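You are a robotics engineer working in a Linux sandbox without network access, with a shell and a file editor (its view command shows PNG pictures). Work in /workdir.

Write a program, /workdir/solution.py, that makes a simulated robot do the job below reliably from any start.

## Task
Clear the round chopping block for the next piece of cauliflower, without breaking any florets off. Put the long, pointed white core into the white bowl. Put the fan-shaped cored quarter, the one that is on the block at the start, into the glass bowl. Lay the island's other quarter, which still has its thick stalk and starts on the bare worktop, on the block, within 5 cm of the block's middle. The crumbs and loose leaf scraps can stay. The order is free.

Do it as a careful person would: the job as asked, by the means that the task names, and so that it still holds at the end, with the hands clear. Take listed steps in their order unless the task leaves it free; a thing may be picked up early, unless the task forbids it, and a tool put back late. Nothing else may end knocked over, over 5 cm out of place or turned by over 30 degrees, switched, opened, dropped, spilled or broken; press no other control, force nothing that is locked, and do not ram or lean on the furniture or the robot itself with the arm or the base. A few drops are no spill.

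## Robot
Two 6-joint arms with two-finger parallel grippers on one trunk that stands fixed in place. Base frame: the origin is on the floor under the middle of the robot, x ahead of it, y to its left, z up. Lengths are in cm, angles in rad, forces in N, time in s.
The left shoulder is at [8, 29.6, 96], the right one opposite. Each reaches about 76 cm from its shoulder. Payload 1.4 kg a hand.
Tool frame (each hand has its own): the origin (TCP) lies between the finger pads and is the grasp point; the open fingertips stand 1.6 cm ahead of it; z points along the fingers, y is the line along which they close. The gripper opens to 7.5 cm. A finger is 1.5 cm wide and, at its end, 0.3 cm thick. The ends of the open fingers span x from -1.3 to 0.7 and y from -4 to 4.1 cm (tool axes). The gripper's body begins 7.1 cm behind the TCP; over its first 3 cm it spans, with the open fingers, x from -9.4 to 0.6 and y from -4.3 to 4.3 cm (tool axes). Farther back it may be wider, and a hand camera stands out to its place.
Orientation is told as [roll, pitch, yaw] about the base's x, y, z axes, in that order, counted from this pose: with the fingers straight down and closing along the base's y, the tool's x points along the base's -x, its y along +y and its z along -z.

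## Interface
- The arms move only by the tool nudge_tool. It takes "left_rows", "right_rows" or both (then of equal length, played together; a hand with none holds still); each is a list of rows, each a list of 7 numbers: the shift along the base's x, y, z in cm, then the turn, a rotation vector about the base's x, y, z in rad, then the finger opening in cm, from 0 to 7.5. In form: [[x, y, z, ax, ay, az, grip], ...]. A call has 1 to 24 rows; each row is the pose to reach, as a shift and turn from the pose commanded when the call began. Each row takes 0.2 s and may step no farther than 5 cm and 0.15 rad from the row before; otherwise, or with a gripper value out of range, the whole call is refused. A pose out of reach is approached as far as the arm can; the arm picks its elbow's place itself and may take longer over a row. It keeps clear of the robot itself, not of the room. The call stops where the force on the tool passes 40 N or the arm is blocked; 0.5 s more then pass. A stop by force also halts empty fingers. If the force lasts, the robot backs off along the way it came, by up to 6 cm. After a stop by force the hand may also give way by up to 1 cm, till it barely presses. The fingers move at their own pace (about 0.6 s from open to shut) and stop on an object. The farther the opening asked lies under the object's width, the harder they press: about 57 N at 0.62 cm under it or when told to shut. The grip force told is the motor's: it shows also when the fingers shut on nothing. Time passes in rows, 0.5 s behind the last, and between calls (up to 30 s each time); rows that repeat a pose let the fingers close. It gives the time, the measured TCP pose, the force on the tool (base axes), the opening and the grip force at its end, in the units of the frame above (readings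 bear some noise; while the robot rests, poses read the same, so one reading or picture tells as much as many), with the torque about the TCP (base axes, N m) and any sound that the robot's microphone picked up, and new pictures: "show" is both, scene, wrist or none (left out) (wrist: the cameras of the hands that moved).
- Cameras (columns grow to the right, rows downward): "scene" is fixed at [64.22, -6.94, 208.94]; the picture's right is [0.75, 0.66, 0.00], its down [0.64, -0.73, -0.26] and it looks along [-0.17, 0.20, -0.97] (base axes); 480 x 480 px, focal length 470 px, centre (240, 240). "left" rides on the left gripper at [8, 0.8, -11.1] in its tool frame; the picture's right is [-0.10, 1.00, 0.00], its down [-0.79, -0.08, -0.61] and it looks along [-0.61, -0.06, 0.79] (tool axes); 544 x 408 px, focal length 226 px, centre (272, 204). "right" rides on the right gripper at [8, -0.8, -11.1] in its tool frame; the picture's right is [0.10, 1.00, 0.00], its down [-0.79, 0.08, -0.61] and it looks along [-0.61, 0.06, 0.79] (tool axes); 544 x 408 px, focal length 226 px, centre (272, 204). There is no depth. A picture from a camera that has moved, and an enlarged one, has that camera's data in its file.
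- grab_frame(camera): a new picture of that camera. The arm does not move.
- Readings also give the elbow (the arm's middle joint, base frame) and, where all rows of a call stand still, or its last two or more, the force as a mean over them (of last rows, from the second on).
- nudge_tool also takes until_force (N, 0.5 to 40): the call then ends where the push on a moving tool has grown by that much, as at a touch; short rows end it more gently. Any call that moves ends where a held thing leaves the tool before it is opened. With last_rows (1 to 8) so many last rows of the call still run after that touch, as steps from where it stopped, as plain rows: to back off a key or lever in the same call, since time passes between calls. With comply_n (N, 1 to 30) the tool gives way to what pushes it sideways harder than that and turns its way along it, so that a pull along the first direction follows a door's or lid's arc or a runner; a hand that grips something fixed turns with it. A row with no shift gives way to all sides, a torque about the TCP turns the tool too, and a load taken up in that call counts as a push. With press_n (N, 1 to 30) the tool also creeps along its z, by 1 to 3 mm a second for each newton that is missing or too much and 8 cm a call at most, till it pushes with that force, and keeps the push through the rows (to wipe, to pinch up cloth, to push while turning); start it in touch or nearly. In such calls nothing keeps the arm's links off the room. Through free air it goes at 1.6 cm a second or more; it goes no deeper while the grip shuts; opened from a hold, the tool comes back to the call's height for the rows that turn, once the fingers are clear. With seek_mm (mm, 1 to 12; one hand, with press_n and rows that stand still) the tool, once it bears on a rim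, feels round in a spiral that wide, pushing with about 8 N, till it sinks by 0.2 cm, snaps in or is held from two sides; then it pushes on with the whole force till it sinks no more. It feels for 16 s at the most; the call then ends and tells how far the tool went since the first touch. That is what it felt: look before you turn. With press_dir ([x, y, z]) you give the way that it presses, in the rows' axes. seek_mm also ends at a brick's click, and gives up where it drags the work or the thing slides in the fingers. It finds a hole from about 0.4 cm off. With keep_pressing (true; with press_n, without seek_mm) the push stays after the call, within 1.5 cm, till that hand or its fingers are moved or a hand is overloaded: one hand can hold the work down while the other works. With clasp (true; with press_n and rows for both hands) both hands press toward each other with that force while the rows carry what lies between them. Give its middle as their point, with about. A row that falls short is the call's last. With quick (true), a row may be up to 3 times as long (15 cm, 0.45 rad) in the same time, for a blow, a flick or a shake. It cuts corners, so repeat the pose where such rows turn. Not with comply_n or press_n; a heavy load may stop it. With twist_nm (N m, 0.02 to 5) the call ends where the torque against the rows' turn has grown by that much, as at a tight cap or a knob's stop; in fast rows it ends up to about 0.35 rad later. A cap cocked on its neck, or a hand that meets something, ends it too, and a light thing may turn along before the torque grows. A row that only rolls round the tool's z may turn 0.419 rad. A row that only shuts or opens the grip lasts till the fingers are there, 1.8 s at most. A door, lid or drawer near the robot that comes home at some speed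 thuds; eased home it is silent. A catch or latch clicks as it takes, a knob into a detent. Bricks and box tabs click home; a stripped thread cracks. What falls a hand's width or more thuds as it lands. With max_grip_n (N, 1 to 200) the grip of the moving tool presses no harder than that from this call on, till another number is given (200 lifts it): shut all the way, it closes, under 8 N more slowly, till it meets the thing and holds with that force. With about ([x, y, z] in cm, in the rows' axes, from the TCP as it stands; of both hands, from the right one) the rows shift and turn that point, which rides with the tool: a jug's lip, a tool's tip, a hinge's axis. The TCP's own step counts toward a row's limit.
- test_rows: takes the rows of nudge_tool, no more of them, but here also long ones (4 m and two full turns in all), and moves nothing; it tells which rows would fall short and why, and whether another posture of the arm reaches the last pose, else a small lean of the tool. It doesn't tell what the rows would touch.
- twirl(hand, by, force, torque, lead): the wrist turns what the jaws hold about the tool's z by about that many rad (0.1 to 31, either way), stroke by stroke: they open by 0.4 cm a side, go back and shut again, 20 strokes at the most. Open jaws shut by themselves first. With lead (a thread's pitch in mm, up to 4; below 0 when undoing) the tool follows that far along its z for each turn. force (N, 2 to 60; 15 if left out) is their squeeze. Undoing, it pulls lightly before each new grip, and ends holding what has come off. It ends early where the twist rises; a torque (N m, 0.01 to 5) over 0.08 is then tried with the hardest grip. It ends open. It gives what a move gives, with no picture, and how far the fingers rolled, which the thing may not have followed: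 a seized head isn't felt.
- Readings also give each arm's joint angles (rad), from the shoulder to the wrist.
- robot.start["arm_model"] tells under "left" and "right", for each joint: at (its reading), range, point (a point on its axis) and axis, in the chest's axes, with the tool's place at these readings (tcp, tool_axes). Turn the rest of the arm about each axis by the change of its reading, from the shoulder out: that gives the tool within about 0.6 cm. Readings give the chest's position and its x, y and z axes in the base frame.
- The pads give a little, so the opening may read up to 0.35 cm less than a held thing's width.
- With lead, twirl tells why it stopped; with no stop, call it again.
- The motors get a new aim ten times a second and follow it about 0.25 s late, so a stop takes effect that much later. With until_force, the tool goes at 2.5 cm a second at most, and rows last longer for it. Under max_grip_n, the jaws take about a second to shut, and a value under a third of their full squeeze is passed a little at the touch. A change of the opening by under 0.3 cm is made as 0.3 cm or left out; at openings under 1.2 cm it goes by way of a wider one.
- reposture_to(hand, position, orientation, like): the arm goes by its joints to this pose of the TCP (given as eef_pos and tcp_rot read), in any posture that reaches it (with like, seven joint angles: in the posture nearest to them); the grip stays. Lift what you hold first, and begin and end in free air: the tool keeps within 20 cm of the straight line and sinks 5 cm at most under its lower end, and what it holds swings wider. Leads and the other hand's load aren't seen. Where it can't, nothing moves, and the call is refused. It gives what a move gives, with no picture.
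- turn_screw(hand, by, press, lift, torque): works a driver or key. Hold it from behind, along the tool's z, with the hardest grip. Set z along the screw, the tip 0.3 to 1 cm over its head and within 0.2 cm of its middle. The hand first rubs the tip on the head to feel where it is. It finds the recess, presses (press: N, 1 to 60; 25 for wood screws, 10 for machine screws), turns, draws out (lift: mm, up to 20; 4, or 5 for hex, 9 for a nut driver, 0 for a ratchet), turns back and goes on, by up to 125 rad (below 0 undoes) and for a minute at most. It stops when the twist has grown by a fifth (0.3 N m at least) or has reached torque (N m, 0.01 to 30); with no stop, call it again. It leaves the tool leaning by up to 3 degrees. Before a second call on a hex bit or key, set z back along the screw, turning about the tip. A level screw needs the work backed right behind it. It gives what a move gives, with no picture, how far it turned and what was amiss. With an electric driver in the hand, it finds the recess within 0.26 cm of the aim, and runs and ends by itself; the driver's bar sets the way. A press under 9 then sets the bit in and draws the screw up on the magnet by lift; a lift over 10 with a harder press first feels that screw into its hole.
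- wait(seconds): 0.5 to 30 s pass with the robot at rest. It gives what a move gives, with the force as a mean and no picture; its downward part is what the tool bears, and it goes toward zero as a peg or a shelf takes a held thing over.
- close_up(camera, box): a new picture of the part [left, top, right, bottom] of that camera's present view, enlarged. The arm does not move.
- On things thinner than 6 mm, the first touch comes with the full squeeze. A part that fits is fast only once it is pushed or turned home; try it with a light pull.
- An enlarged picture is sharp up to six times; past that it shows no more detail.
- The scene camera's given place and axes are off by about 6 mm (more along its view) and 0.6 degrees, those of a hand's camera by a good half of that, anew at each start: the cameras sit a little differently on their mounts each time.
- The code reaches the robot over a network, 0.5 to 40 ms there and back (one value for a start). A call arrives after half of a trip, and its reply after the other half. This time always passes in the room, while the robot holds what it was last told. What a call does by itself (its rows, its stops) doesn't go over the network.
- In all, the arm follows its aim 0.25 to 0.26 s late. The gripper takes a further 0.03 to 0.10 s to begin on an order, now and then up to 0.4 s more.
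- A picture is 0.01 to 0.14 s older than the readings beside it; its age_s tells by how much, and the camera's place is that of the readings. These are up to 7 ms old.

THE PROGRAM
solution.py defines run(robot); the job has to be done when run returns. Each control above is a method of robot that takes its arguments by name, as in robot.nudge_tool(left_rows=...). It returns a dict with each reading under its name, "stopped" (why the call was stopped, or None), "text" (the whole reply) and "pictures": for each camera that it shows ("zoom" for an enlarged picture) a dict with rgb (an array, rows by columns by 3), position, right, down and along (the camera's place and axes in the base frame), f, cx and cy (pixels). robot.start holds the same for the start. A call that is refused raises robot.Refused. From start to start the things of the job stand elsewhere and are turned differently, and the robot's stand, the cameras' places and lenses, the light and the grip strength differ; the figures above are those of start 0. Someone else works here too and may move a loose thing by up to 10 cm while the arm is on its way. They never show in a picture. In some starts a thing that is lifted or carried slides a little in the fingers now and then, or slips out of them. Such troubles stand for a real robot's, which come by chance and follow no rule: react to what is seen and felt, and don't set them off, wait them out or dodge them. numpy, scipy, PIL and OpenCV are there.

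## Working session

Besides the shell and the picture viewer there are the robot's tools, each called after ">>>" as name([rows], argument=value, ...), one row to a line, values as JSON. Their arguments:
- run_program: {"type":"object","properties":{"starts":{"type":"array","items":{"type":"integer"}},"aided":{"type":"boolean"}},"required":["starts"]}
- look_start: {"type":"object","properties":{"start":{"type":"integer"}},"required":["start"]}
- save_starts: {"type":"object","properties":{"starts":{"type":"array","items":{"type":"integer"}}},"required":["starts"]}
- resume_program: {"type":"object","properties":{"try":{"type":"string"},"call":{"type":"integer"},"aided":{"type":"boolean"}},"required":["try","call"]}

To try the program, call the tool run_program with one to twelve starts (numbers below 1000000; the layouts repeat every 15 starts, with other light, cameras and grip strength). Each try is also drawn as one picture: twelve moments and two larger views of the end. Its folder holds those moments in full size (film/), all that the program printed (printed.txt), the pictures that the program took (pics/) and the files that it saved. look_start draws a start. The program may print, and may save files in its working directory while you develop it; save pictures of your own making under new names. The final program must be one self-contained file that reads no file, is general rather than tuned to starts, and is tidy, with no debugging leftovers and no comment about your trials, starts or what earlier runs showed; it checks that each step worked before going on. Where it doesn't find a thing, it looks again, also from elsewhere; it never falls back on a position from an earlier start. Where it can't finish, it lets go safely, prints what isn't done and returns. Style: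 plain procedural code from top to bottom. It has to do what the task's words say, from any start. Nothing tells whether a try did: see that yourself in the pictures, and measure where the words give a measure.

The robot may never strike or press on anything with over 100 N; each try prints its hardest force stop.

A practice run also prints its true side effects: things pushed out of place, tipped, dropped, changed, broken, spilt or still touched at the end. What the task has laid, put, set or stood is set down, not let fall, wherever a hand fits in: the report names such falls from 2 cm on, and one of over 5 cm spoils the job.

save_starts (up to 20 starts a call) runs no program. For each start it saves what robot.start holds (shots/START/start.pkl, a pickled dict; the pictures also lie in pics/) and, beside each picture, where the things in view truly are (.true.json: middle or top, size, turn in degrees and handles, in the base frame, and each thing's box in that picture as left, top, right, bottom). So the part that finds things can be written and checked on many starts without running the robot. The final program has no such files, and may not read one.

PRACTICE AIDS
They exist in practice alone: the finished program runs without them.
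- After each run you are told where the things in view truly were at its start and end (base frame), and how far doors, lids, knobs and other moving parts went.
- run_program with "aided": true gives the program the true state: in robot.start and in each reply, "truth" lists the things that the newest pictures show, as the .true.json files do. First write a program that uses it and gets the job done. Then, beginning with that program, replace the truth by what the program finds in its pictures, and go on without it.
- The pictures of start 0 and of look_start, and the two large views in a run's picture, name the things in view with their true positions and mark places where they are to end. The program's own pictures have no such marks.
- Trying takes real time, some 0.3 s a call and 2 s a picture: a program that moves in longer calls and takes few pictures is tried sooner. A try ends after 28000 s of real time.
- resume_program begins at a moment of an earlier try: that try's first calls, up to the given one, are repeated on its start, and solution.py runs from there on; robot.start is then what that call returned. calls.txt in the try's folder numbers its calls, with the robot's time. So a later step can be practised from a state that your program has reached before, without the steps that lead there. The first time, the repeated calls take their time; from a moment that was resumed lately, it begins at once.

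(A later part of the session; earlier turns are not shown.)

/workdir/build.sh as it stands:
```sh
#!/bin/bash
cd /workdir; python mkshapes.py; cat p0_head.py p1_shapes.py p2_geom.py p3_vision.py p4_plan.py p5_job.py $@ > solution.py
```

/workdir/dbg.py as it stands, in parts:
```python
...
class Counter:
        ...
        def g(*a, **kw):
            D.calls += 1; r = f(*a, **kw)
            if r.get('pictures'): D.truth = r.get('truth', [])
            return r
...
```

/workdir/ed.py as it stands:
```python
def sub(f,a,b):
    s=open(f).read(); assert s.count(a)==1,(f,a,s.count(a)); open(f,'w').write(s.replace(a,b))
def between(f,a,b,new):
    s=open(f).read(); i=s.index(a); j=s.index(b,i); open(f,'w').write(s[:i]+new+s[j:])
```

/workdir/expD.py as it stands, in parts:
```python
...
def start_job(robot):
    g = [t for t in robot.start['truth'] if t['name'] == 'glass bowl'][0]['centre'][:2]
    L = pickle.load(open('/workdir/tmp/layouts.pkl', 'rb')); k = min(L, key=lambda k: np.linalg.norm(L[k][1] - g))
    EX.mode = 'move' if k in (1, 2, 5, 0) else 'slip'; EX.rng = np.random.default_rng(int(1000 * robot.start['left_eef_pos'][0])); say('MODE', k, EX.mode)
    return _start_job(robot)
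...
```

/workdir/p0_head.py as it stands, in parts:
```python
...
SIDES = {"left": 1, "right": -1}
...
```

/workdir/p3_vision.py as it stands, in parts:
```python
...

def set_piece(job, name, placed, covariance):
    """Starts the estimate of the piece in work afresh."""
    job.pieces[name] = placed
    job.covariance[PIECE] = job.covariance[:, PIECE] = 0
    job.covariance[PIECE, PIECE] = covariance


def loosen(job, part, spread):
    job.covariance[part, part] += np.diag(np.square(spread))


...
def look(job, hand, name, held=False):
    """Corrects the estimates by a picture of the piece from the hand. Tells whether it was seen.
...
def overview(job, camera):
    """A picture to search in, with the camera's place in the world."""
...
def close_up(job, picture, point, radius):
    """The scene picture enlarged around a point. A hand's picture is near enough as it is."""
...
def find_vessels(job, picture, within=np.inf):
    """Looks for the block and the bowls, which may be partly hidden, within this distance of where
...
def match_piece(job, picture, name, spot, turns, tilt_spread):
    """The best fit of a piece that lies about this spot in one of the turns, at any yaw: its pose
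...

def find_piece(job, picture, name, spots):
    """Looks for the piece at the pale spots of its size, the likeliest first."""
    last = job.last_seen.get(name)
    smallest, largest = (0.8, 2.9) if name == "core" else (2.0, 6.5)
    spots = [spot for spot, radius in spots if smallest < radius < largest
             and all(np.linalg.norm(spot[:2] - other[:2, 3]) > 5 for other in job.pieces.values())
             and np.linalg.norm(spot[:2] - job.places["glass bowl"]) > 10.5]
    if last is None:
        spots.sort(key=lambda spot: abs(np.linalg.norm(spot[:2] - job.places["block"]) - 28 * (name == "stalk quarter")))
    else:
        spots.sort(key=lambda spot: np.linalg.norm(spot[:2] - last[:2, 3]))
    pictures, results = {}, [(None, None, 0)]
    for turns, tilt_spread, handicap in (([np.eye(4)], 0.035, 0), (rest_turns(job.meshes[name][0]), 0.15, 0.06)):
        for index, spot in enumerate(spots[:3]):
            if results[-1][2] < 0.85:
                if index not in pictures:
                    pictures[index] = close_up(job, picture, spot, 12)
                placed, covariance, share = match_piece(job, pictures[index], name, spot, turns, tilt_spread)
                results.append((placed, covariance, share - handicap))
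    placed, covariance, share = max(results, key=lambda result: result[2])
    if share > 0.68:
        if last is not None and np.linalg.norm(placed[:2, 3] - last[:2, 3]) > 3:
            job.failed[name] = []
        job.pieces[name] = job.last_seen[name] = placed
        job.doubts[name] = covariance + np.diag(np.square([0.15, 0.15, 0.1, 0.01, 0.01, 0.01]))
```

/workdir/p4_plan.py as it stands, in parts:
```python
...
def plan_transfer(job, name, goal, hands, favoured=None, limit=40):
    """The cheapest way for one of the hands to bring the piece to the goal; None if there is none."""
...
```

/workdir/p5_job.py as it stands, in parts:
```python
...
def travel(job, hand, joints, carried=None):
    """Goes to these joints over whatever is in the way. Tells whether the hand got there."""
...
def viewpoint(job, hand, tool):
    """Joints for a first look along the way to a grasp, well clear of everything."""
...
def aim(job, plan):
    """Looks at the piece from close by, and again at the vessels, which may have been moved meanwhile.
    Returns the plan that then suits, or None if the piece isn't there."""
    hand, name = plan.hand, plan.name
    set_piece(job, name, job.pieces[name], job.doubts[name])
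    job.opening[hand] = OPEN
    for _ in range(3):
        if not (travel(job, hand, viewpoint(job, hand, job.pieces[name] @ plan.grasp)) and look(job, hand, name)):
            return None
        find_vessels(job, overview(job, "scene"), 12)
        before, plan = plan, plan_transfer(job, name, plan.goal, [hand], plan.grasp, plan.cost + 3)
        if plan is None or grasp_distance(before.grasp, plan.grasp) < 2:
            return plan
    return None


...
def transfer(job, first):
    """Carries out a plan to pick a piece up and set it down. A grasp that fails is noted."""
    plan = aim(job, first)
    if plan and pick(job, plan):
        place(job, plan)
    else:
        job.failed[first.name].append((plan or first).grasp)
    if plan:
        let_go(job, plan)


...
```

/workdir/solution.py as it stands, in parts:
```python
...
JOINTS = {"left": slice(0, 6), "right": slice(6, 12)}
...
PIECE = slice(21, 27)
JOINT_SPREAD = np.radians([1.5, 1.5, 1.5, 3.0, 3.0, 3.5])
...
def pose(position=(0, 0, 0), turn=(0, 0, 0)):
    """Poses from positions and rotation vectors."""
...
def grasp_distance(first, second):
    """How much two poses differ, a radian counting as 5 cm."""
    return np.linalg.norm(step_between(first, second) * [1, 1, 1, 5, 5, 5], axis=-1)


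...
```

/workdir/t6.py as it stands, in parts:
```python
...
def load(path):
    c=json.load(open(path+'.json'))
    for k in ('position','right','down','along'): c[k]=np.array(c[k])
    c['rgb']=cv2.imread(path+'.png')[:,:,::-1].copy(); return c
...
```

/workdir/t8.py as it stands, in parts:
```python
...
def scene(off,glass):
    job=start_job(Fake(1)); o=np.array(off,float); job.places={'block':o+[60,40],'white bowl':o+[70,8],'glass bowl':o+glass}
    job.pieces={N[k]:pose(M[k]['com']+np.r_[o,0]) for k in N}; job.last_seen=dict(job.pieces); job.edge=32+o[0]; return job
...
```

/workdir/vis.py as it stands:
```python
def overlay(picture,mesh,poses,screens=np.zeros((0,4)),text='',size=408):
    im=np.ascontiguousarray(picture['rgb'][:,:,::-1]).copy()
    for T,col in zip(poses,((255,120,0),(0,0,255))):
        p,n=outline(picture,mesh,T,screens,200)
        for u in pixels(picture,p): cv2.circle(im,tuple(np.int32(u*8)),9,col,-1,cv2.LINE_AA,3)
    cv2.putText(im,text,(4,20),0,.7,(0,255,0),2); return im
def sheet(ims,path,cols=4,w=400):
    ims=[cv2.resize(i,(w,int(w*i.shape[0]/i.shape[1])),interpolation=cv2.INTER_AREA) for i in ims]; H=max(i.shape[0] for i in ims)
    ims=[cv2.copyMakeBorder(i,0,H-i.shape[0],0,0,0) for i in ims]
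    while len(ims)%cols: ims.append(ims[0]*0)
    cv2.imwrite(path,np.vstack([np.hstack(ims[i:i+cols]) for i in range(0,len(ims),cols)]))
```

>>> run_program(starts=[152,151,157,158,159,150], aided=true)

```text
start 152: the program ran to its end; ended at 342 s after 288 calls; force stops 0; side effects: none; picture: runs/036_start152/film.png
truly, at the start (base frame, cm): cauliflower core middle [56.2, 44.8, 102.0], turned 90.0 degrees; white bowl middle [70.0, 8.0, 95.9], turned 90.0 degrees; cored cauliflower quarter middle [55.4, 26.8, 105.4], turned 90.0 degrees; glass bowl middle [44.8, -4.2, 96.1], turned -11.0 degrees; cauliflower quarter middle [40.0, 18.9, 98.4], turned -90.0 degrees; chopping block top [60.0, 40.0, 99.2], turned 90.0 degrees; small leaf scrap middle [49.2, 37.6, 99.5], turned 90.0 degrees; cauliflower floret middle [39.6, 24.4, 95.1], turned -90.0 degrees; green leaf scrap middle [48.8, 32.9, 99.7], turned 90.0 degrees; cauliflower floret middle [37.3, 21.0, 94.0], turned -90.0 degrees; cauliflower floret middle [42.3, 21.4, 93.9], turned -90.0 degrees; cauliflower floret middle [37.2, 17.4, 94.4], turned -90.0 degrees; cauliflower floret middle [52.5, 28.6, 104.6], turned 90.0 degrees; cauliflower floret middle [37.8, 16.0, 96.5], turned -90.0 degrees; cauliflower floret middle [42.8, 17.6, 94.2], turned -90.0 degrees; cauliflower floret middle [53.5, 27.0, 102.0], turned 90.0 degrees
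truly, at the end (base frame, cm): cauliflower core middle [56.2, 44.8, 102.0], turned 90.0 degrees; white bowl middle [70.0, 8.0, 95.9], turned 90.0 degrees; cored cauliflower quarter middle [55.2, 26.4, 105.4], turned 95.0 degrees; glass bowl middle [44.8, -4.2, 96.1], turned -11.0 degrees; cauliflower quarter middle [40.0, 18.9, 98.4], turned -90.0 degrees; chopping block top [60.0, 40.0, 99.2], turned 90.0 degrees; small leaf scrap middle [49.2, 37.6, 99.5], turned 90.0 degrees; green leaf scrap middle [48.8, 32.9, 99.7], turned 90.0 degrees; cauliflower floret middle [39.6, 24.4, 95.1], turned -90.0 degrees; cauliflower floret middle [37.3, 21.0, 94.0], turned -90.0 degrees; cauliflower floret middle [52.1, 28.0, 104.6], turned 95.0 degrees; cauliflower floret middle [42.3, 21.4, 93.9], turned -90.0 degrees; cauliflower floret middle [37.2, 17.4, 94.4], turned -90.0 degrees; cauliflower floret middle [37.8, 16.0, 96.5], turned -90.0 degrees; cauliflower crumb middle [56.2, 51.4, 99.3], turned 90.0 degrees; cauliflower floret middle [53.2, 26.5, 102.0], turned 95.0 degrees

start 151: the program ran to its end; ended at 347 s after 297 calls; force stops 0; side effects: trim was pushed out of place; floret a5 came off; floret a7 came off; picture: runs/036_start151/film.png
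truly, at the start (base frame, cm): cauliflower core middle [56.2, 44.8, 102.0], turned 90.0 degrees; white bowl middle [70.0, 8.0, 95.9], turned 90.0 degrees; cored cauliflower quarter middle [55.4, 26.8, 105.4], turned 90.0 degrees; glass bowl middle [45.6, -4.5, 96.1], turned 76.0 degrees; cauliflower quarter middle [40.0, 18.9, 98.4], turned -90.0 degrees; chopping block top [60.0, 40.0, 99.2], turned 90.0 degrees; small leaf scrap middle [49.2, 37.6, 99.5], turned 90.0 degrees; cauliflower floret middle [39.6, 24.4, 95.1], turned -90.0 degrees; green leaf scrap middle [48.8, 32.9, 99.7], turned 90.0 degrees; cauliflower floret middle [37.3, 21.0, 94.0], turned -90.0 degrees; cauliflower floret middle [42.3, 21.4, 93.9], turned -90.0 degrees; cauliflower floret middle [37.2, 17.4, 94.4], turned -90.0 degrees; cauliflower floret middle [52.5, 28.6, 104.6], turned 90.0 degrees; cauliflower floret middle [37.8, 16.0, 96.5], turned -90.0 degrees; cauliflower floret middle [42.8, 17.6, 94.2], turned -90.0 degrees; cauliflower floret middle [53.5, 27.0, 102.0], turned 90.0 degrees
truly, at the end (base frame, cm): cauliflower core middle [56.2, 44.8, 102.0], turned 90.0 degrees; white bowl middle [70.0, 8.0, 95.9], turned 90.0 degrees; cored cauliflower quarter middle [56.6, 26.7, 105.3], turned 88.0 degrees; glass bowl middle [45.6, -4.5, 96.1], turned 76.0 degrees; cauliflower quarter middle [40.0, 18.9, 98.4], turned -90.0 degrees; chopping block top [60.0, 40.0, 99.2], turned 90.0 degrees; green leaf scrap middle [44.9, 37.7, 99.7], turned 110.0 degrees; small leaf scrap middle [49.2, 37.6, 99.5], turned 90.0 degrees; cauliflower floret middle [39.6, 24.4, 95.1], turned -90.0 degrees; cauliflower floret middle [49.2, 31.0, 100.6], turned 5.0 degrees; cauliflower floret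 middle [37.3, 21.0, 94.0], turned -90.0 degrees; cauliflower floret middle [42.3, 21.4, 93.9], turned -90.0 degrees; cauliflower floret middle [37.2, 17.4, 94.4], turned -90.0 degrees; cauliflower floret middle [37.8, 16.0, 96.5], turned -90.0 degrees; cauliflower crumb middle [56.2, 51.4, 99.3], turned 90.0 degrees; cauliflower floret middle [54.6, 27.2, 102.0], turned 88.0 degrees

start 157: the program ran to its end; ended at 351 s after 296 calls; force stops 0; side effects: none; picture: runs/036_start157/film.png
truly, at the start (base frame, cm): cauliflower core middle [56.2, 44.8, 102.0], turned 90.0 degrees; white bowl middle [70.0, 8.0, 95.9], turned 90.0 degrees; cored cauliflower quarter middle [55.4, 26.8, 105.4], turned 90.0 degrees; glass bowl middle [43.4, -6.5, 96.1], turned 163.0 degrees; cauliflower quarter middle [40.0, 18.9, 98.4], turned -90.0 degrees; chopping block top [60.0, 40.0, 99.2], turned 90.0 degrees; small leaf scrap middle [49.2, 37.6, 99.5], turned 90.0 degrees; cauliflower floret middle [39.6, 24.4, 95.1], turned -90.0 degrees; green leaf scrap middle [48.8, 32.9, 99.7], turned 90.0 degrees; cauliflower floret middle [37.3, 21.0, 94.0], turned -90.0 degrees; cauliflower floret middle [42.3, 21.4, 93.9], turned -90.0 degrees; cauliflower floret middle [37.2, 17.4, 94.4], turned -90.0 degrees; cauliflower floret middle [52.5, 28.6, 104.6], turned 90.0 degrees; cauliflower floret middle [37.8, 16.0, 96.5], turned -90.0 degrees; cauliflower floret middle [42.8, 17.6, 94.2], turned -90.0 degrees; cauliflower floret middle [53.5, 27.0, 102.0], turned 90.0 degrees
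truly, at the end (base frame, cm): cauliflower core middle [56.2, 44.8, 102.0], turned 90.0 degrees; white bowl middle [70.0, 8.0, 95.9], turned 90.0 degrees; cored cauliflower quarter middle [55.5, 26.7, 105.4], turned 70.0 degrees; glass bowl middle [43.4, -6.5, 96.1], turned 163.0 degrees; cauliflower quarter middle [39.3, 18.2, 98.4], turned -90.0 degrees; chopping block top [60.0, 40.0, 99.2], turned 90.0 degrees; small leaf scrap middle [49.2, 37.6, 99.5], turned 90.0 degrees; cauliflower crumb middle [46.7, 30.6, 99.4], turned 90.0 degrees; green leaf scrap middle [48.8, 32.9, 99.7], turned 90.0 degrees; cauliflower floret middle [39.2, 24.0, 95.6], turned -90.0 degrees; cauliflower floret middle [37.0, 20.8, 93.9], turned -90.0 degrees; cauliflower floret middle [53.4, 29.4, 104.6], turned 70.0 degrees; cauliflower floret middle [42.0, 21.1, 94.4], turned -90.0 degrees; cauliflower crumb middle [56.2, 51.4, 99.3], turned 90.0 degrees; cauliflower floret middle [36.9, 17.2, 94.0], turned -90.0 degrees; cauliflower floret middle [53.8, 27.6, 102.0], turned 70.0 degrees

start 158: the program ran to its end; ended at 84 s after 67 calls; force stops 0; side effects: floret a2 was pushed out of place; floret a2 came off; floret a3 came off; picture: runs/036_start158/film.png
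truly, at the start (base frame, cm): cauliflower core middle [56.2, 44.8, 102.0], turned 90.0 degrees; white bowl middle [70.0, 8.0, 95.9], turned 90.0 degrees; cored cauliflower quarter middle [55.4, 26.8, 105.4], turned 90.0 degrees; glass bowl middle [43.7, -7.5, 96.1], turned 121.0 degrees; cauliflower quarter middle [40.0, 18.9, 98.4], turned -90.0 degrees; chopping block top [60.0, 40.0, 99.2], turned 90.0 degrees; small leaf scrap middle [49.2, 37.6, 99.5], turned 90.0 degrees; cauliflower floret middle [39.6, 24.4, 95.1], turned -90.0 degrees; green leaf scrap middle [48.8, 32.9, 99.7], turned 90.0 degrees; cauliflower floret middle [37.3, 21.0, 94.0], turned -90.0 degrees; cauliflower floret middle [42.3, 21.4, 93.9], turned -90.0 degrees; cauliflower floret middle [37.2, 17.4, 94.4], turned -90.0 degrees; cauliflower floret middle [52.5, 28.6, 104.6], turned 90.0 degrees; cauliflower floret middle [37.8, 16.0, 96.5], turned -90.0 degrees; cauliflower floret middle [42.8, 17.6, 94.2], turned -90.0 degrees; cauliflower floret middle [53.5, 27.0, 102.0], turned 90.0 degrees
truly, at the end (base frame, cm): cauliflower core middle [56.2, 44.8, 102.0], turned 90.0 degrees; white bowl middle [70.0, 8.0, 95.9], turned 90.0 degrees; cored cauliflower quarter middle [56.2, 27.1, 105.1], turned 82.0 degrees; glass bowl middle [43.7, -7.5, 96.1], turned 121.0 degrees; cauliflower quarter middle [40.0, 18.9, 98.4], turned -90.0 degrees; chopping block top [60.0, 40.0, 99.2], turned 90.0 degrees; small leaf scrap middle [49.2, 37.6, 99.5], turned 90.0 degrees; cauliflower crumb middle [46.7, 30.6, 99.4], turned 90.0 degrees; green leaf scrap middle [48.8, 32.9, 99.7], turned 90.0 degrees; cauliflower floret middle [39.6, 24.4, 95.1], turned -90.0 degrees; cauliflower floret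 middle [37.3, 21.0, 94.0], turned -90.0 degrees; cauliflower floret middle [53.5, 29.2, 104.5], turned 82.0 degrees; cauliflower floret middle [42.3, 21.4, 93.9], turned -90.0 degrees; cauliflower floret middle [37.2, 17.4, 94.4], turned -90.0 degrees; cauliflower floret middle [37.8, 16.0, 96.5], turned -90.0 degrees; cauliflower floret middle [53.9, 27.2, 102.1], turned 86.0 degrees

start 159: the program ran to its end; ended at 367 s after 313 calls; force stops 0; side effects: floret a4 was pushed out of place; floret a3 came off; floret a4 came off; floret a6 came off; floret a7 came off; picture: runs/036_start159/film.png
truly, at the start (base frame, cm): cauliflower core middle [56.2, 44.8, 102.0], turned 90.0 degrees; white bowl middle [70.0, 8.0, 95.9], turned 90.0 degrees; cored cauliflower quarter middle [55.4, 26.8, 105.4], turned 90.0 degrees; glass bowl middle [46.0, -7.2, 96.1], turned -83.0 degrees; cauliflower quarter middle [40.0, 18.9, 98.4], turned -90.0 degrees; chopping block top [60.0, 40.0, 99.2], turned 90.0 degrees; small leaf scrap middle [49.2, 37.6, 99.5], turned 90.0 degrees; cauliflower floret middle [39.6, 24.4, 95.1], turned -90.0 degrees; green leaf scrap middle [48.8, 32.9, 99.7], turned 90.0 degrees; cauliflower floret middle [37.3, 21.0, 94.0], turned -90.0 degrees; cauliflower floret middle [42.3, 21.4, 93.9], turned -90.0 degrees; cauliflower floret middle [37.2, 17.4, 94.4], turned -90.0 degrees; cauliflower floret middle [52.5, 28.6, 104.6], turned 90.0 degrees; cauliflower floret middle [37.8, 16.0, 96.5], turned -90.0 degrees; cauliflower floret middle [42.8, 17.6, 94.2], turned -90.0 degrees; cauliflower floret middle [53.5, 27.0, 102.0], turned 90.0 degrees
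truly, at the end (base frame, cm): cauliflower core middle [56.2, 44.8, 102.0], turned 90.0 degrees; white bowl middle [70.0, 8.0, 95.9], turned 90.0 degrees; cored cauliflower quarter middle [55.6, 26.8, 105.2], turned 93.0 degrees; glass bowl middle [46.0, -7.2, 96.1], turned -83.0 degrees; cauliflower quarter middle [40.0, 18.9, 98.4], turned -90.0 degrees; chopping block top [60.0, 40.0, 99.2], turned 90.0 degrees; cauliflower floret middle [46.3, 33.4, 100.8], turned 33.0 degrees; small leaf scrap middle [49.2, 37.6, 99.5], turned 90.0 degrees; green leaf scrap middle [48.6, 33.2, 99.7], turned 91.0 degrees; cauliflower floret middle [39.6, 24.4, 95.1], turned -90.0 degrees; cauliflower floret middle [37.3, 21.0, 94.0], turned -90.0 degrees; cauliflower floret middle [51.2, 26.1, 101.1], turned 80.0 degrees; cauliflower floret middle [42.3, 21.4, 93.9], turned -90.0 degrees; cauliflower floret middle [37.2, 17.4, 94.4], turned -90.0 degrees; cauliflower floret middle [37.8, 16.0, 96.5], turned -90.0 degrees; cauliflower floret middle [55.9, 29.9, 101.2], turned 115.0 degrees

start 150: the program crashed; ended at 86 s after 71 calls; force stops 0; side effects: none; picture: runs/036_start150/film.png
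truly, at the start (base frame, cm): cauliflower core middle [61.2, 49.8, 102.0], turned 90.0 degrees; white bowl middle [75.0, 13.0, 95.9], turned 90.0 degrees; cored cauliflower quarter middle [60.4, 31.8, 105.4], turned 90.0 degrees; glass bowl middle [49.2, -2.5, 96.1], turned 74.0 degrees; cauliflower quarter middle [45.0, 23.9, 98.4], turned -90.0 degrees; chopping block top [65.0, 45.0, 99.2], turned 90.0 degrees; cauliflower floret middle [42.2, 22.4, 94.4], turned -90.0 degrees; cauliflower floret middle [42.8, 21.0, 96.5], turned -90.0 degrees; cauliflower floret middle [44.6, 29.4, 95.1], turned -90.0 degrees; cauliflower floret middle [47.3, 26.4, 93.9], turned -90.0 degrees; cauliflower floret middle [47.8, 22.6, 94.2], turned -90.0 degrees; cauliflower floret middle [47.6, 21.4, 96.4], turned -90.0 degrees; cauliflower leaf middle [47.7, 20.2, 96.7], turned -90.0 degrees; green leaf scrap middle [53.8, 37.9, 99.7], turned 90.0 degrees; small leaf scrap middle [54.2, 42.6, 99.5], turned 90.0 degrees; cauliflower floret middle [58.5, 32.0, 102.0], turned 90.0 degrees
truly, at the end (base frame, cm): cauliflower core middle [61.2, 49.8, 102.0], turned 90.0 degrees; white bowl middle [75.0, 13.0, 95.9], turned 90.0 degrees; cored cauliflower quarter middle [60.0, 30.2, 105.3], turned 64.0 degrees; glass bowl middle [49.2, -2.5, 96.1], turned 74.0 degrees; cauliflower quarter middle [45.0, 23.9, 98.4], turned -90.0 degrees; chopping block top [65.0, 45.0, 99.2], turned 90.0 degrees; cauliflower floret middle [44.6, 29.4, 95.1], turned -90.0 degrees; cauliflower crumb middle [51.7, 35.6, 99.4], turned 90.0 degrees; cauliflower floret middle [42.3, 26.0, 94.0], turned -90.0 degrees; small leaf scrap middle [54.2, 42.6, 99.5], turned 90.0 degrees; green leaf scrap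 middle [53.8, 37.9, 99.7], turned 90.0 degrees; cauliflower floret middle [42.2, 22.4, 94.4], turned -90.0 degrees; cauliflower floret middle [42.8, 21.0, 96.5], turned -90.0 degrees; cauliflower floret middle [47.3, 26.4, 93.9], turned -90.0 degrees; cauliflower floret middle [47.6, 21.4, 96.4], turned -90.0 degrees; cauliflower floret middle [47.8, 22.6, 94.2], turned -90.0 degrees
Traceback (most recent call last):
  File "solution.py", line 1414, in run
    try: _run(Counter(robot))
         ~~~~^^^^^^^^^^^^^^^^
  File "solution.py", line 1460, in _run
    if Cn not in job.pieces or max(d) > 6.2: break
                               ~~~^^^
ValueError: max() iterable argument is empty
```

```bash
cd /workdir && for d in runs/036*; do echo == $d; grep -E "RESULT|FLORETS|STOP|^pick.*False|^ grip 0.*" $d/log.txt | awk '/^ grip 0/{if(!g)g=$4" "$5;next} /RESULT/{print $0, "first", g; g="";next} {print}' | cut -c1-200; done
```

```text
== runs/036_start150
RESULT 6 [6.51, 6.48, 6.51, 6.48, 6.48, 6.48, 6.32, 6.29] [23.3, 12.6, 27.1, 33.8, 33.5, 48.8, 45.6] 0.68 first w6.6 F25.4
FLORETS []
== runs/036_start151
RESULT 2 [6.97, 6.97, 7.0, 6.95, 6.95, 6.95, 6.95, 6.93] [23.7, 13.2, 27.0, 34.5, 34.1, 45.3, 57.9] 0.11 first w6.97 F24.3
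FLORETS [3.5]
RESULT 4 [6.84, 6.86, 6.86, 6.84, 6.82, 6.82, 6.82, 6.75] [18.6, 18.4, 27.7, 34.5, 34.6, 45.9, 57.8] 0.11 first w6.84 F27.9
FLORETS [3.5, 3.9]
RESULT 0 [6.62, 6.62, 6.62, 6.62, 6.62, 6.62, 6.6, 6.6] [17.8, 17.6, 28.3, 34.1, 34.6, 45.5, 58.1] 0.10 first w6.62 F27.1
FLORETS [3.5]
RESULT 3 [6.31, 6.31, 6.31, 6.31, 6.29, 6.29, 6.27, 6.27] [18.7, 18.2, 28.3, 34.3, 34.1, 45.8, 57.8] 1.12 first w6.31 F28.3
FLORETS [3.5, 3.9, 4.5]
RESULT 6 [6.4, 6.4, 6.4, 6.38, 6.36, 6.36, 5.87, 5.65] [17.8, 18.3, 27.5, 33.9, 33.5, 43.1, 58.0] 0.73 first w6.58 F24.8
FLORETS [3.9, 9.8]
== runs/036_start152
RESULT 6 [6.34, 6.34, 0.22] [21.5, 0.0] 0.00 first w6.5 F26.0
FLORETS [3.6, 3.9]
RESULT 2 [6.88, 6.9, 6.9, 6.88, 6.88, 6.86, 6.86, 6.86] [22.1, 16.8, 26.0, 32.0, 42.6, 53.8, 54.1] 0.04 first w6.88 F25.0
FLORETS [3.5, 3.9]
RESULT 4 [6.83, 6.78, 6.78, 6.77, 6.75, 6.74, 6.74, 6.74] [18.5, 16.8, 25.7, 31.4, 42.4, 54.4, 53.9] 0.13 first w6.85 F25.3
FLORETS [3.6, 3.9]
RESULT 0 [6.64, 6.66, 6.66, 6.64, 6.64, 6.64, 6.64, 6.64] [21.1, 16.3, 26.5, 32.4, 43.7, 54.0, 54.0] 0.09 first w6.66 F25.4
FLORETS [3.5]
RESULT 3 [6.37, 6.38, 6.38, 6.37, 6.37, 6.34, 6.34, 6.34] [22.1, 17.3, 26.5, 32.2, 42.8, 53.7, 53.7] 0.63 first w6.37 F26.2
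FLORETS [3.6, 3.9]
== runs/036_start157
RESULT 4 [6.66, 6.66, 6.69, 6.66, 6.63, 6.63, 6.6, 6.6] [23.3, 12.9, 26.0, 32.9, 33.6, 55.7, 56.2] 0.03 first w6.66 F26.1
FLORETS [3.5]
RESULT 0 [6.66, 6.66, 6.66, 6.66, 6.63, 6.63, 6.63, 6.63] [22.7, 12.4, 27.7, 34.3, 33.6, 55.7, 56.4] 0.08 first w6.66 F26.6
FLORETS [3.5]
RESULT 3 [6.21, 6.21, 6.24, 6.21, 6.18, 6.18, 6.18, 6.18] [22.9, 13.3, 26.5, 33.1, 33.6, 55.4, 55.7] 0.06 first w6.21 F26.2
FLORETS [3.6]
RESULT 2 [7.02, 7.02, 7.05, 7.02, 7.02, 7.02, 6.99, 6.99] [22.7, 13.0, 26.1, 33.6, 34.2, 55.6, 55.8] 0.08 first w7.02 F24.8
FLORETS [3.5]
RESULT 6 [6.48, 6.48, 2.1] [22.8, 0.0] 3.11 first w6.54 F25.0
FLORETS [3.5, 3.9]
== runs/036_start158
RESULT 0 [6.71, 6.73, 6.73, 6.71, 6.71, 6.71, 6.06, 5.87] [17.8, 17.9, 28.1, 35.1, 34.7, 40.6, 57.7] 0.34 first w6.71 F27.5
FLORETS [3.5, 3.8]
== runs/036_start159
RESULT 3 [6.39, 6.39, 6.42, 6.39, 6.39, 6.36, 6.36, 6.36] [21.6, 16.6, 26.3, 31.8, 42.4, 54.4, 54.1] 0.04 first w6.39 F26.2
FLORETS [3.5, 3.9]
RESULT 2 [6.81, 6.81, 6.81, 6.81, 6.81, 6.78, 6.78, 6.78] [21.6, 16.1, 26.0, 32.6, 42.8, 54.1, 54.1] 0.03 first w6.81 F26.5
FLORETS [3.5]
RESULT 4 [6.81, 6.81, 6.81, 6.78, 6.78, 6.75, 6.75, 6.75] [21.7, 16.8, 25.4, 32.0, 42.0, 53.9, 54.2] 0.04 first w6.81 F25.8
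FLORETS [3.5, 3.9]
RESULT 6 [6.12, 6.21, 4.71] [23.8, 0.1] 0.00 first w6.48 F26.3
FLORETS [3.5, 3.9]
RESULT 0 [6.3, 6.21, 6.18, 6.12, 6.06, 5.73, 5.7, 5.88] [19.8, 13.8, 24.5, 29.1, 36.2, 53.6, 53.9] 0.60 first w6.42 F23.7
FLORETS [5.1, 6.1]
```

```bash
cd /workdir && python - <<'E'
s=open('grasps.txt').read()
a=s.index('        [-38, -8, 11'); b=s.index('    "stalk quarter": [')
s=s[:a]+'''        [-27, -25, 11, 38, 27, 89, 90, 13, -42, 44, 69, 0.0],
        [-13, -37, 14, 19, 47, 86, 69, 56, -46, 36, 66, 0.3],
        [1, -39, 12, -1, 42, 91, 2, 91, -42, 48, 65, 1.2],
        [-38, -8, 11, 35, 20, 91, 87, 29, -40, 40, 68, 1.5],
        [-40, 0, 11, 42, 18, 89, 87, 21, -45, 36, 70, 3.0],
        [-43, 15, 13, 42, -8, 90, 83, -37, -42, 36, 68, 3.5]],
'''+s[b:]
open('grasps.txt','w').write(s)
E
./build.sh; cat t55.py; cat t50.py
```

```text
from t8 import *
import pickle
from multiprocessing import Pool
L=pickle.load(open('tmp/layouts.pkl','rb'))
def work(seed):
    rng=np.random.default_rng(seed); k=rng.integers(15); off,glass=L[k]
    what=['stalk quarter','cored quarter','core','glass bowl','white bowl','stalk quarter'][seed%6]
    for _ in range(500):
        job=scene(off,glass-off); d=rng.uniform(3,10)*unit(rng.normal(size=2)); yaw=rng.uniform(-.3,.3)
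        if what in GOALS:
            P=nudged(job.pieces[what],np.r_[d,0,0,0,yaw]); pts=apply(P,job.meshes[what][0]); floor=ground(job,job.pieces[what][:2,3])
            if (ground(job,pts[:,:2])!=floor).any() or pts[:,0].min()<job.edge+.5: continue
            if clearance(job,pts[pts[:,2]>floor+1.5],0,what)<.7: continue
            job.pieces[what]=job.last_seen[what]=P
        else:
            p=job.places[what]+d; o=[b for b in BOWLS if b!=what][0]
            if np.linalg.norm(p-job.places[o])<21.5 or np.linalg.norm(p-job.places['block'])<31 or p[0]<job.edge+9: continue
            if np.linalg.norm(apply(job.pieces['stalk quarter'],job.meshes['stalk quarter'][0])[:,:2]-p,axis=1).min()<10.8: continue
            job.places[what]=p
        break
    x,y=np.mgrid[20:100:.5,-60:80:.5]; X=np.dstack([x,y]).reshape(-1,2); rel=X-off
    o=f'{seed} L{k} {what[:7]} {d.round(0)}: '
    for _ in range(6):
        m=(np.linalg.norm(X-job.places['block'],axis=1)>20)|(np.linalg.norm(rel-[49,35],axis=1)<3.5)|(np.linalg.norm((rel-[57,34.3])/[3.5,1],axis=1)<1)|((rel[:,0]>58)&(rel[:,1]>33))
        for n,P in job.pieces.items(): m|=cKDTree(apply(P,job.meshes[n][0])[:,:2]).query(X)[0]<1
        job.clutter=cKDTree(X[m])
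        p=next_plan(job)
        if p is None: break
        o+=f"{p.name[:5]}>{(p.goal or 'push')[:5]} {p.hand[0]} {p.cost:.1f}{'/%.1f'%p.release_cost if p.cost>6 and p.goal else ''}, "
        P=p.release@np.linalg.inv(p.grasp) if p.goal else nudged(job.pieces[p.name],np.r_[1.5*p.way,0,0,p.turn])
        job.pieces[p.name]=job.last_seen[p.name]=P
        if p.goal in BOWLS: job.stowed.add(p.name)
    return o+('' if all(is_done(job,n) for n in GOALS) else ' NOT DONE')
if __name__=='__main__':
    with Pool(2) as p:
        for r in p.imap(work,range(int(sys.argv[1]),int(sys.argv[2]))): print(r,flush=True)
from t8 import *
import json,glob
np.set_printoptions(suppress=True,linewidth=200)
L={}
for f in glob.glob('shots/*/pics/*scene*.true.json'):
    T=json.load(open(f)); T=T if isinstance(T,list) else T.get('things',T)
    g=[t for t in T if t['name']=='glass bowl']; b=[t for t in T if t['name']=='chopping block']
    if g and b: L[int(f.split('/')[1])%15]=(np.array(b[0]['top'][:2])-[60,40],np.array((g[0].get('centre') or g[0].get('middle'))[:2]))
import pickle; pickle.dump(L,open('tmp/layouts.pkl','wb'))
n='stalk quarter'
for k,(off,glass) in sorted(L.items()):
    o=[]
    for d in ((0,0),(-.5,.5),(-1,1)):
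        job=scene(off,glass-off+d); job.pieces={n:job.pieces[n]}
        g,_,own=grasps_of(job,n); c={h:own+pick_costs(job,h,n,job.pieces[n],g) for h in SIDES}; h=min(c,key=lambda h:c[h].min()); i=c[h].argmin()
        o.append(f'{h[0]} {c[h].min():.1f} row{i//19} {(i%19-9)*4}')
    print(k,off,(glass-off).round(1),' | '.join(o))
```

```bash
cd /workdir && cat > t56.py <<'E'
from t8 import *
import pickle
from multiprocessing import Pool
L=pickle.load(open('tmp/layouts.pkl','rb'))
def work(k):
    off,glass=L[k]; job=scene(off,glass-off); o=f'{k} {off} '
    p=plan_transfer(job,'cored quarter','glass bowl',list(SIDES))
    P=p.release@np.linalg.inv(p.grasp)
    return o+f"{p.hand} {p.cost:.1f}/{p.release_cost:.1f} {(p.grasp[:3,3]*10).round()} z {P[2,3]:.1f}"
if __name__=='__main__':
    with Pool(2) as p:
        for r in p.imap(work,sorted(L)): print(r,flush=True)
E
python t56.py
```

```text
0 [5. 5.] left 3.0/2.5 [-27. -25.  11.] z 97.9
1 [0. 0.] left 2.9/2.5 [-27. -25.  11.] z 97.9
2 [0. 0.] left 2.9/2.5 [-27. -25.  11.] z 97.9
3 [0. 0.] left 2.9/2.5 [-27. -25.  11.] z 97.9
4 [0. 0.] left 2.9/2.5 [-27. -25.  11.] z 97.9
5 [  0. -40.] right 2.9/2.5 [-27. -25.  11.] z 97.9
6 [  5. -15.] right 3.2/2.5 [-27. -25.  11.] z 97.9
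7 [0. 0.] left 2.9/2.5 [-27. -25.  11.] z 97.9
8 [0. 0.] left 2.9/2.5 [-27. -25.  11.] z 97.9
9 [0. 0.] left 2.9/2.5 [-27. -25.  11.] z 97.9
10 [0. 0.] left 2.9/2.5 [-27. -25.  11.] z 97.9
11 [5. 5.] left 3.0/2.5 [-27. -25.  11.] z 97.9
12 [0. 0.] left 2.9/2.5 [-27. -25.  11.] z 97.9
13 [0. 0.] left 2.9/2.5 [-27. -25.  11.] z 97.9
14 [  0. -30.] right 3.0/2.5 [-27. -25.  11.] z 97.9
```

```bash
cd /workdir && python - <<'E'
import glob,re,numpy as np
st={}
for f in glob.glob('runs/03[14]*/log.txt'):
    name=None;i=0;held=False
    for l in open(f):
        if l.startswith('plan ') and ' g[' in l: name=l.split()[1]
        if l.startswith('survey'): i=0;held=False
        if l.startswith('pick'): held=True
        m=re.match(r' look#\d+ c\d+ ([\d.]+)/(\d) step \[(.*?)\] (\d+)d',l)
        if m:
            st.setdefault((name,'held' if held else 'first' if i==0 else 'later'),[]).append((float(m[1]),np.linalg.norm(np.array(m[3].split(),float)),float(m[4]))); i+=1
for k,v in sorted(st.items()):
    v=np.array(v); print(k,len(v),'share',np.percentile(v[:,0],[0,5,50]).round(2),'step',np.percentile(v[:,1],[50,95,100]).round(1),'deg',np.percentile(v[:,2],[50,95,100]))
E
```

```text
('core', 'first') 19 share [0.9  0.91 0.98] step [1.  2.1 2.1] deg [2.  4.1 5. ]
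('core', 'later') 83 share [0.85 0.9  0.98] step [0.1 0.3 0.9] deg [0. 1. 3.]
('cored', 'first') 16 share [0.75 0.82 0.92] step [1.4 3.5 3.6] deg [2.5  6.25 7.  ]
('cored', 'held') 32 share [0.77 0.79 0.93] step [0.1 0.2 0.5] deg [1.   2.45 4.  ]
('cored', 'later') 73 share [0.86 0.9  0.96] step [0.1 0.6 1.3] deg [0. 2. 7.]
('stalk', 'first') 19 share [0.87 0.87 0.93] step [0.8 1.3 1.4] deg [1.  3.1 4. ]
('stalk', 'held') 32 share [0.68 0.78 0.89] step [0.2 0.6 0.7] deg [1.5  3.45 5.  ]
('stalk', 'later') 73 share [0.78 0.82 0.9 ] step [0.1 0.5 1.4] deg [ 0.   4.4 12. ]
```

```bash
cd /workdir && python - <<'E'
from ed import sub
sub('p3_vision.py','''    placed, covariance, share = max(results, key=lambda result: result[2])
    if share > 0.68:
        if last is not None and np.linalg.norm(placed[:2, 3] - last[:2, 3]) > 3:
            job.failed[name] = []
        job.pieces[name] = job.last_seen[name] = placed
        job.doubts[name] = covariance + np.diag(np.square([0.15, 0.15, 0.1, 0.01, 0.01, 0.01]))
''','''    placed, covariance, share = max(results, key=lambda result: result[2])
    if share > 0.68:
        note_piece(job, name, placed, covariance)


def follow_piece(job, picture, name):
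    """Takes note if the scene picture clearly shows the piece a little way off where it lay."""
    last = job.last_seen[name]
    spot, turn = last[:3, 3], pose(-last[:3, 3]) @ last
    placed, covariance, share = match_piece(job, close_up(job, picture, spot, 12), name, spot, [turn], 0.035)
    if share > 0.85 and grasp_distance(last, placed) > 1.2:
        note_piece(job, name, placed, covariance)
        start_estimate(job, name)
''')
sub('p3_vision.py','''def find_piece(job, picture, name, spots):''','''def note_piece(job, name, placed, covariance):
    """Records where a piece was found. Grasps that failed elsewhere may be tried again here."""
    if name in job.last_seen and np.linalg.norm((placed - job.last_seen[name])[:2, 3]) > 3:
        job.failed[name] = []
    job.pieces[name] = job.last_seen[name] = placed
    job.doubts[name] = covariance + np.diag(np.square([0.15, 0.15, 0.1, 0.01, 0.01, 0.01]))


def find_piece(job, picture, name, spots):''')
sub('p3_vision.py','''def set_piece(job, name, placed, covariance):
    """Starts the estimate of the piece in work afresh."""
    job.pieces[name] = placed
    job.covariance[PIECE] = job.covariance[:, PIECE] = 0
    job.covariance[PIECE, PIECE] = covariance
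''','''def start_estimate(job, covariance):
    """Starts the estimate of the piece in work afresh, with this covariance."""
    job.covariance[PIECE] = job.covariance[:, PIECE] = 0
    job.covariance[PIECE, PIECE] = covariance
''')
sub('p3_vision.py','start_estimate(job, name)','start_estimate(job, job.doubts[name])')
sub('p3_vision.py','''        job.covariance[PIECE] = job.covariance[:, PIECE] = 0
        job.covariance[PIECE, PIECE] = 0.3 * slack
''','''        start_estimate(job, 0.3 * slack)
''')
s=open('p5_job.py').read().replace('set_piece(job, name, job.pieces[name], job.doubts[name])','start_estimate(job, job.doubts[name])'); open('p5_job.py','w').write(s)
sub('p5_job.py','''    """Looks at the piece from close by, and again at the vessels, which may have been moved meanwhile.
    Returns the plan that then suits, or None if the piece isn't there."""''','''    """Goes near the piece, sees whether anything was moved meanwhile, and looks at it from close by.
    Returns the plan that then suits, or None if the piece isn't there."""''')
sub('p5_job.py','''        if not (travel(job, hand, viewpoint(job, hand, job.pieces[name] @ plan.grasp)) and look(job, hand, name)):
            return None
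        find_vessels(job, overview(job, "scene"), 12)
        before, plan = plan, plan_transfer(job, name, plan.goal, [hand], plan.grasp, plan.cost + 3)
        if plan is None or grasp_distance(before.grasp, plan.grasp) < 2:
            return plan
''','''        aimed_at = job.pieces[name] @ plan.grasp
        if not travel(job, hand, viewpoint(job, hand, aimed_at)):
            return None
        picture = overview(job, "scene")
        find_vessels(job, picture, 12)
        follow_piece(job, picture, name)
        if not look(job, hand, name):
            return None
        plan = plan_transfer(job, name, plan.goal, [hand], plan.grasp, plan.cost + 3)
        if plan is None or grasp_distance(aimed_at, job.pieces[name] @ plan.grasp) < 2.2:
            return plan
''')
sub('p5_job.py','''        job.failed[first.name].append((plan or first).grasp)
''','''        job.failed[first.name].append((plan or first).grasp)
        loosen(job, JOINTS[first.hand], 0.7 * JOINT_SPREAD)
''')
E
grep -n "set_piece" *.py | grep -v -E "^(solution|t[0-9])" | head; ./build.sh dbg.py expD.py; sed -i "s/^    EX.mode = 'move' if k in (1, 2, 5, 0) else 'slip'/    EX.mode = 'move'/" expD.py; ./build.sh dbg.py expD.py; python -c "import ast;ast.parse(open('solution.py').read())"
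```

```text
expK.py:18:        set_piece(job, name, job.pieces[name], job.doubts[name])
```

```bash
cd /workdir && sed -i 's/plan.grasp) < 2.2:/plan.grasp) < 2:/' p5_job.py && ./build.sh dbg.py expD.py
```

```text
(no output)
```

>>> run_program(starts=[152,155,157,160], aided=true)

```text
start 152: the program ran to its end; ended at 215 s after 168 calls; force stops 0; side effects: none; picture: runs/037_start152/film.png
truly, at the start (base frame, cm): cauliflower core middle [56.2, 44.8, 102.0], turned 90.0 degrees; white bowl middle [70.0, 8.0, 95.9], turned 90.0 degrees; cored cauliflower quarter middle [55.4, 26.8, 105.4], turned 90.0 degrees; glass bowl middle [44.8, -4.2, 96.1], turned -11.0 degrees; cauliflower quarter middle [40.0, 18.9, 98.4], turned -90.0 degrees; chopping block top [60.0, 40.0, 99.2], turned 90.0 degrees; small leaf scrap middle [49.2, 37.6, 99.5], turned 90.0 degrees; cauliflower floret middle [39.6, 24.4, 95.1], turned -90.0 degrees; green leaf scrap middle [48.8, 32.9, 99.7], turned 90.0 degrees; cauliflower floret middle [37.3, 21.0, 94.0], turned -90.0 degrees; cauliflower floret middle [42.3, 21.4, 93.9], turned -90.0 degrees; cauliflower floret middle [37.2, 17.4, 94.4], turned -90.0 degrees; cauliflower floret middle [52.5, 28.6, 104.6], turned 90.0 degrees; cauliflower floret middle [37.8, 16.0, 96.5], turned -90.0 degrees; cauliflower floret middle [42.8, 17.6, 94.2], turned -90.0 degrees; cauliflower floret middle [53.5, 27.0, 102.0], turned 90.0 degrees
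truly, at the end (base frame, cm): cauliflower core middle [69.1, 7.6, 95.7], turned 131.0 degrees; white bowl middle [69.9, 8.1, 95.9], turned 92.0 degrees; cored cauliflower quarter middle [44.1, -2.8, 98.2], turned 14.0 degrees; glass bowl middle [44.7, -4.2, 96.1], turned -11.0 degrees; cauliflower quarter middle [59.8, 38.9, 106.2], turned -98.0 degrees; chopping block top [60.0, 40.0, 99.2], turned 90.0 degrees; small leaf scrap middle [49.2, 37.6, 99.5], turned 90.0 degrees; green leaf scrap middle [48.8, 32.9, 99.7], turned 90.0 degrees; cauliflower crumb middle [56.2, 51.4, 99.3], turned 90.0 degrees; cauliflower floret middle [57.4, 36.5, 103.9], turned -98.0 degrees; cauliflower floret middle [57.2, 38.1, 102.0], turned -98.0 degrees; cauliflower floret middle [57.8, 41.7, 101.7], turned -98.0 degrees; pale leaf rib middle [56.8, 34.3, 99.8], turned 90.0 degrees; cauliflower floret middle [60.5, 44.5, 103.3], turned -98.0 degrees; cauliflower floret middle [62.2, 36.1, 104.2], turned -98.0 degrees; cauliflower leaf middle [62.1, 34.9, 104.4], turned -98.0 degrees
truly, parts that move: west island top drawer slides from 0 (shut) to 420 (open) mm: 0 at the start, 0 to 0 on the way, 0 at the end

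start 155: the program ran to its end; ended at 245 s after 182 calls; force stops 0; side effects: none; picture: runs/037_start155/film.png
truly, at the start (base frame, cm): cauliflower core middle [56.2, 4.8, 102.0], turned 90.0 degrees; white bowl middle [70.0, -32.0, 95.9], turned 90.0 degrees; cored cauliflower quarter middle [55.4, -13.2, 105.4], turned 90.0 degrees; glass bowl middle [45.5, -51.4, 96.1], turned -13.0 degrees; cauliflower quarter middle [40.0, -21.1, 98.4], turned -90.0 degrees; chopping block top [60.0, 0.0, 99.2], turned 90.0 degrees; cauliflower floret middle [37.8, -24.0, 96.5], turned -90.0 degrees; cauliflower leaf middle [42.7, -24.8, 96.7], turned -90.0 degrees; cauliflower floret middle [37.2, -22.6, 94.4], turned -90.0 degrees; cauliflower floret middle [42.6, -23.6, 96.4], turned -90.0 degrees; cauliflower floret middle [42.8, -22.4, 94.2], turned -90.0 degrees; cauliflower floret middle [37.3, -19.0, 94.0], turned -90.0 degrees; cauliflower floret middle [42.3, -18.6, 93.9], turned -90.0 degrees; cauliflower floret middle [39.6, -15.6, 95.1], turned -90.0 degrees; east island top drawer middle [55.2, 25.0, 76.2], slid to 0.0 (shut 0.0, open 42.0); sheet pan middle [66.4, 32.8, 92.6], turned 72.0 degrees
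truly, at the end (base frame, cm): cauliflower core middle [73.3, -36.7, 95.7], turned 40.0 degrees; white bowl middle [73.6, -38.0, 95.9], turned 90.0 degrees; cored cauliflower quarter middle [44.4, -51.2, 98.3], turned 52.0 degrees; glass bowl middle [45.5, -51.4, 96.1], turned -14.0 degrees; cauliflower quarter middle [59.6, 1.7, 106.2], turned -132.0 degrees; chopping block top [60.0, 0.0, 99.2], turned 90.0 degrees; cauliflower floret middle [43.0, -48.3, 96.9], turned 52.0 degrees; cauliflower floret middle [43.4, -56.8, 98.9], turned 52.0 degrees; cauliflower floret middle [41.5, -54.3, 96.4], turned 52.0 degrees; cauliflower floret middle [42.4, -50.7, 94.9], turned 52.0 degrees; cauliflower floret middle [45.7, -56.3, 96.3], turned 52.0 degrees; cauliflower floret middle [47.5, -50.3, 95.3], turned 52.0 degrees; cauliflower floret middle [47.7, -53.1, 94.8], turned 52.0 degrees; cauliflower leaf middle [49.5, -50.8, 93.9], turned 52.0 degrees
truly, parts that move: east island top drawer slides from 0 (shut) to 420 (open) mm: 0 at the start, 0 to 0 on the way, 0 at the end; west island top drawer slides from 0 (shut) to 420 (open) mm: 0 at the start, 0 to 0 on the way, 0 at the end

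start 157: the program ran to its end; ended at 289 s after 229 calls; force stops 0; side effects: none; picture: runs/037_start157/film.png
truly, at the start (base frame, cm): cauliflower core middle [56.2, 44.8, 102.0], turned 90.0 degrees; white bowl middle [70.0, 8.0, 95.9], turned 90.0 degrees; cored cauliflower quarter middle [55.4, 26.8, 105.4], turned 90.0 degrees; glass bowl middle [43.4, -6.5, 96.1], turned 163.0 degrees; cauliflower quarter middle [40.0, 18.9, 98.4], turned -90.0 degrees; chopping block top [60.0, 40.0, 99.2], turned 90.0 degrees; small leaf scrap middle [49.2, 37.6, 99.5], turned 90.0 degrees; cauliflower floret middle [39.6, 24.4, 95.1], turned -90.0 degrees; green leaf scrap middle [48.8, 32.9, 99.7], turned 90.0 degrees; cauliflower floret middle [37.3, 21.0, 94.0], turned -90.0 degrees; cauliflower floret middle [42.3, 21.4, 93.9], turned -90.0 degrees; cauliflower floret middle [37.2, 17.4, 94.4], turned -90.0 degrees; cauliflower floret middle [52.5, 28.6, 104.6], turned 90.0 degrees; cauliflower floret middle [37.8, 16.0, 96.5], turned -90.0 degrees; cauliflower floret middle [42.8, 17.6, 94.2], turned -90.0 degrees; cauliflower floret middle [53.5, 27.0, 102.0], turned 90.0 degrees
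truly, at the end (base frame, cm): cauliflower core middle [67.3, 8.1, 93.4], turned 85.0 degrees; white bowl middle [70.0, 8.0, 95.9], turned 90.0 degrees; cored cauliflower quarter middle [42.8, -4.9, 98.2], turned 18.0 degrees; glass bowl middle [43.4, -6.5, 96.1], turned 163.0 degrees; cauliflower quarter middle [60.7, 40.2, 106.2], turned -113.0 degrees; chopping block top [60.0, 40.0, 99.2], turned 90.0 degrees; small leaf scrap middle [49.2, 37.6, 99.5], turned 90.0 degrees; green leaf scrap middle [48.8, 32.9, 99.7], turned 90.0 degrees; cauliflower floret middle [57.5, 38.4, 104.3], turned -113.0 degrees; cauliflower crumb middle [56.2, 51.4, 99.3], turned 90.0 degrees; cauliflower floret middle [57.6, 39.9, 102.2], turned -113.0 degrees; cauliflower floret middle [38.8, -9.0, 98.3], turned 18.0 degrees; cauliflower floret middle [59.1, 43.2, 101.8], turned -113.0 degrees; pale leaf rib middle [56.8, 34.3, 99.8], turned 90.0 degrees; cauliflower crumb middle [58.4, 37.1, 99.4], turned 90.0 degrees; cauliflower floret middle [41.2, -9.8, 95.9], turned 18.0 degrees
truly, parts that move: west island top drawer slides from 0 (shut) to 420 (open) mm: 0 at the start, 0 to 0 on the way, 0 at the end

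start 160: the program ran to its end; ended at 292 s after 231 calls; force stops 0; side effects: cauliflower core was let fall 4 cm into its place; picture: runs/037_start160/film.png
truly, at the start (base frame, cm): cauliflower core middle [56.2, 44.8, 102.0], turned 90.0 degrees; white bowl middle [70.0, 8.0, 95.9], turned 90.0 degrees; cored cauliflower quarter middle [55.4, 26.8, 105.4], turned 90.0 degrees; glass bowl middle [44.2, -1.8, 96.1], turned 57.0 degrees; cauliflower quarter middle [40.0, 18.9, 98.4], turned -90.0 degrees; chopping block top [60.0, 40.0, 99.2], turned 90.0 degrees; small leaf scrap middle [49.2, 37.6, 99.5], turned 90.0 degrees; cauliflower floret middle [39.6, 24.4, 95.1], turned -90.0 degrees; green leaf scrap middle [48.8, 32.9, 99.7], turned 90.0 degrees; cauliflower floret middle [37.3, 21.0, 94.0], turned -90.0 degrees; cauliflower floret middle [42.3, 21.4, 93.9], turned -90.0 degrees; cauliflower floret middle [37.2, 17.4, 94.4], turned -90.0 degrees; cauliflower floret middle [52.5, 28.6, 104.6], turned 90.0 degrees; cauliflower floret middle [37.8, 16.0, 96.5], turned -90.0 degrees; cauliflower floret middle [42.8, 17.6, 94.2], turned -90.0 degrees; cauliflower floret middle [53.5, 27.0, 102.0], turned 90.0 degrees
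truly, at the end (base frame, cm): cauliflower core middle [67.2, 8.1, 93.3], turned 87.0 degrees; white bowl middle [70.0, 8.0, 95.9], turned 90.0 degrees; cored cauliflower quarter middle [43.6, -0.6, 98.2], turned 17.0 degrees; glass bowl middle [44.2, -1.8, 96.1], turned 57.0 degrees; cauliflower quarter middle [60.8, 39.5, 106.2], turned -95.0 degrees; chopping block top [60.0, 40.0, 99.2], turned 90.0 degrees; small leaf scrap middle [49.2, 37.6, 99.5], turned 90.0 degrees; green leaf scrap middle [48.8, 32.9, 99.7], turned 90.0 degrees; cauliflower crumb middle [56.2, 51.4, 99.3], turned 90.0 degrees; cauliflower floret middle [57.9, 38.2, 102.2], turned -95.0 degrees; cauliflower floret middle [58.3, 36.8, 104.3], turned -95.0 degrees; cauliflower floret middle [58.3, 41.8, 101.8], turned -95.0 degrees; pale leaf rib middle [56.8, 34.3, 99.8], turned 90.0 degrees; cauliflower floret middle [60.8, 45.0, 102.9], turned -95.0 degrees; cauliflower floret middle [63.2, 36.7, 104.2], turned -95.0 degrees; cauliflower crumb middle [60.8, 35.2, 99.6], turned 90.0 degrees
truly, parts that move: west island top drawer slides from 0 (shut) to 420 (open) mm: 0 at the start, 0 to 0 on the way, 0 at the end
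```

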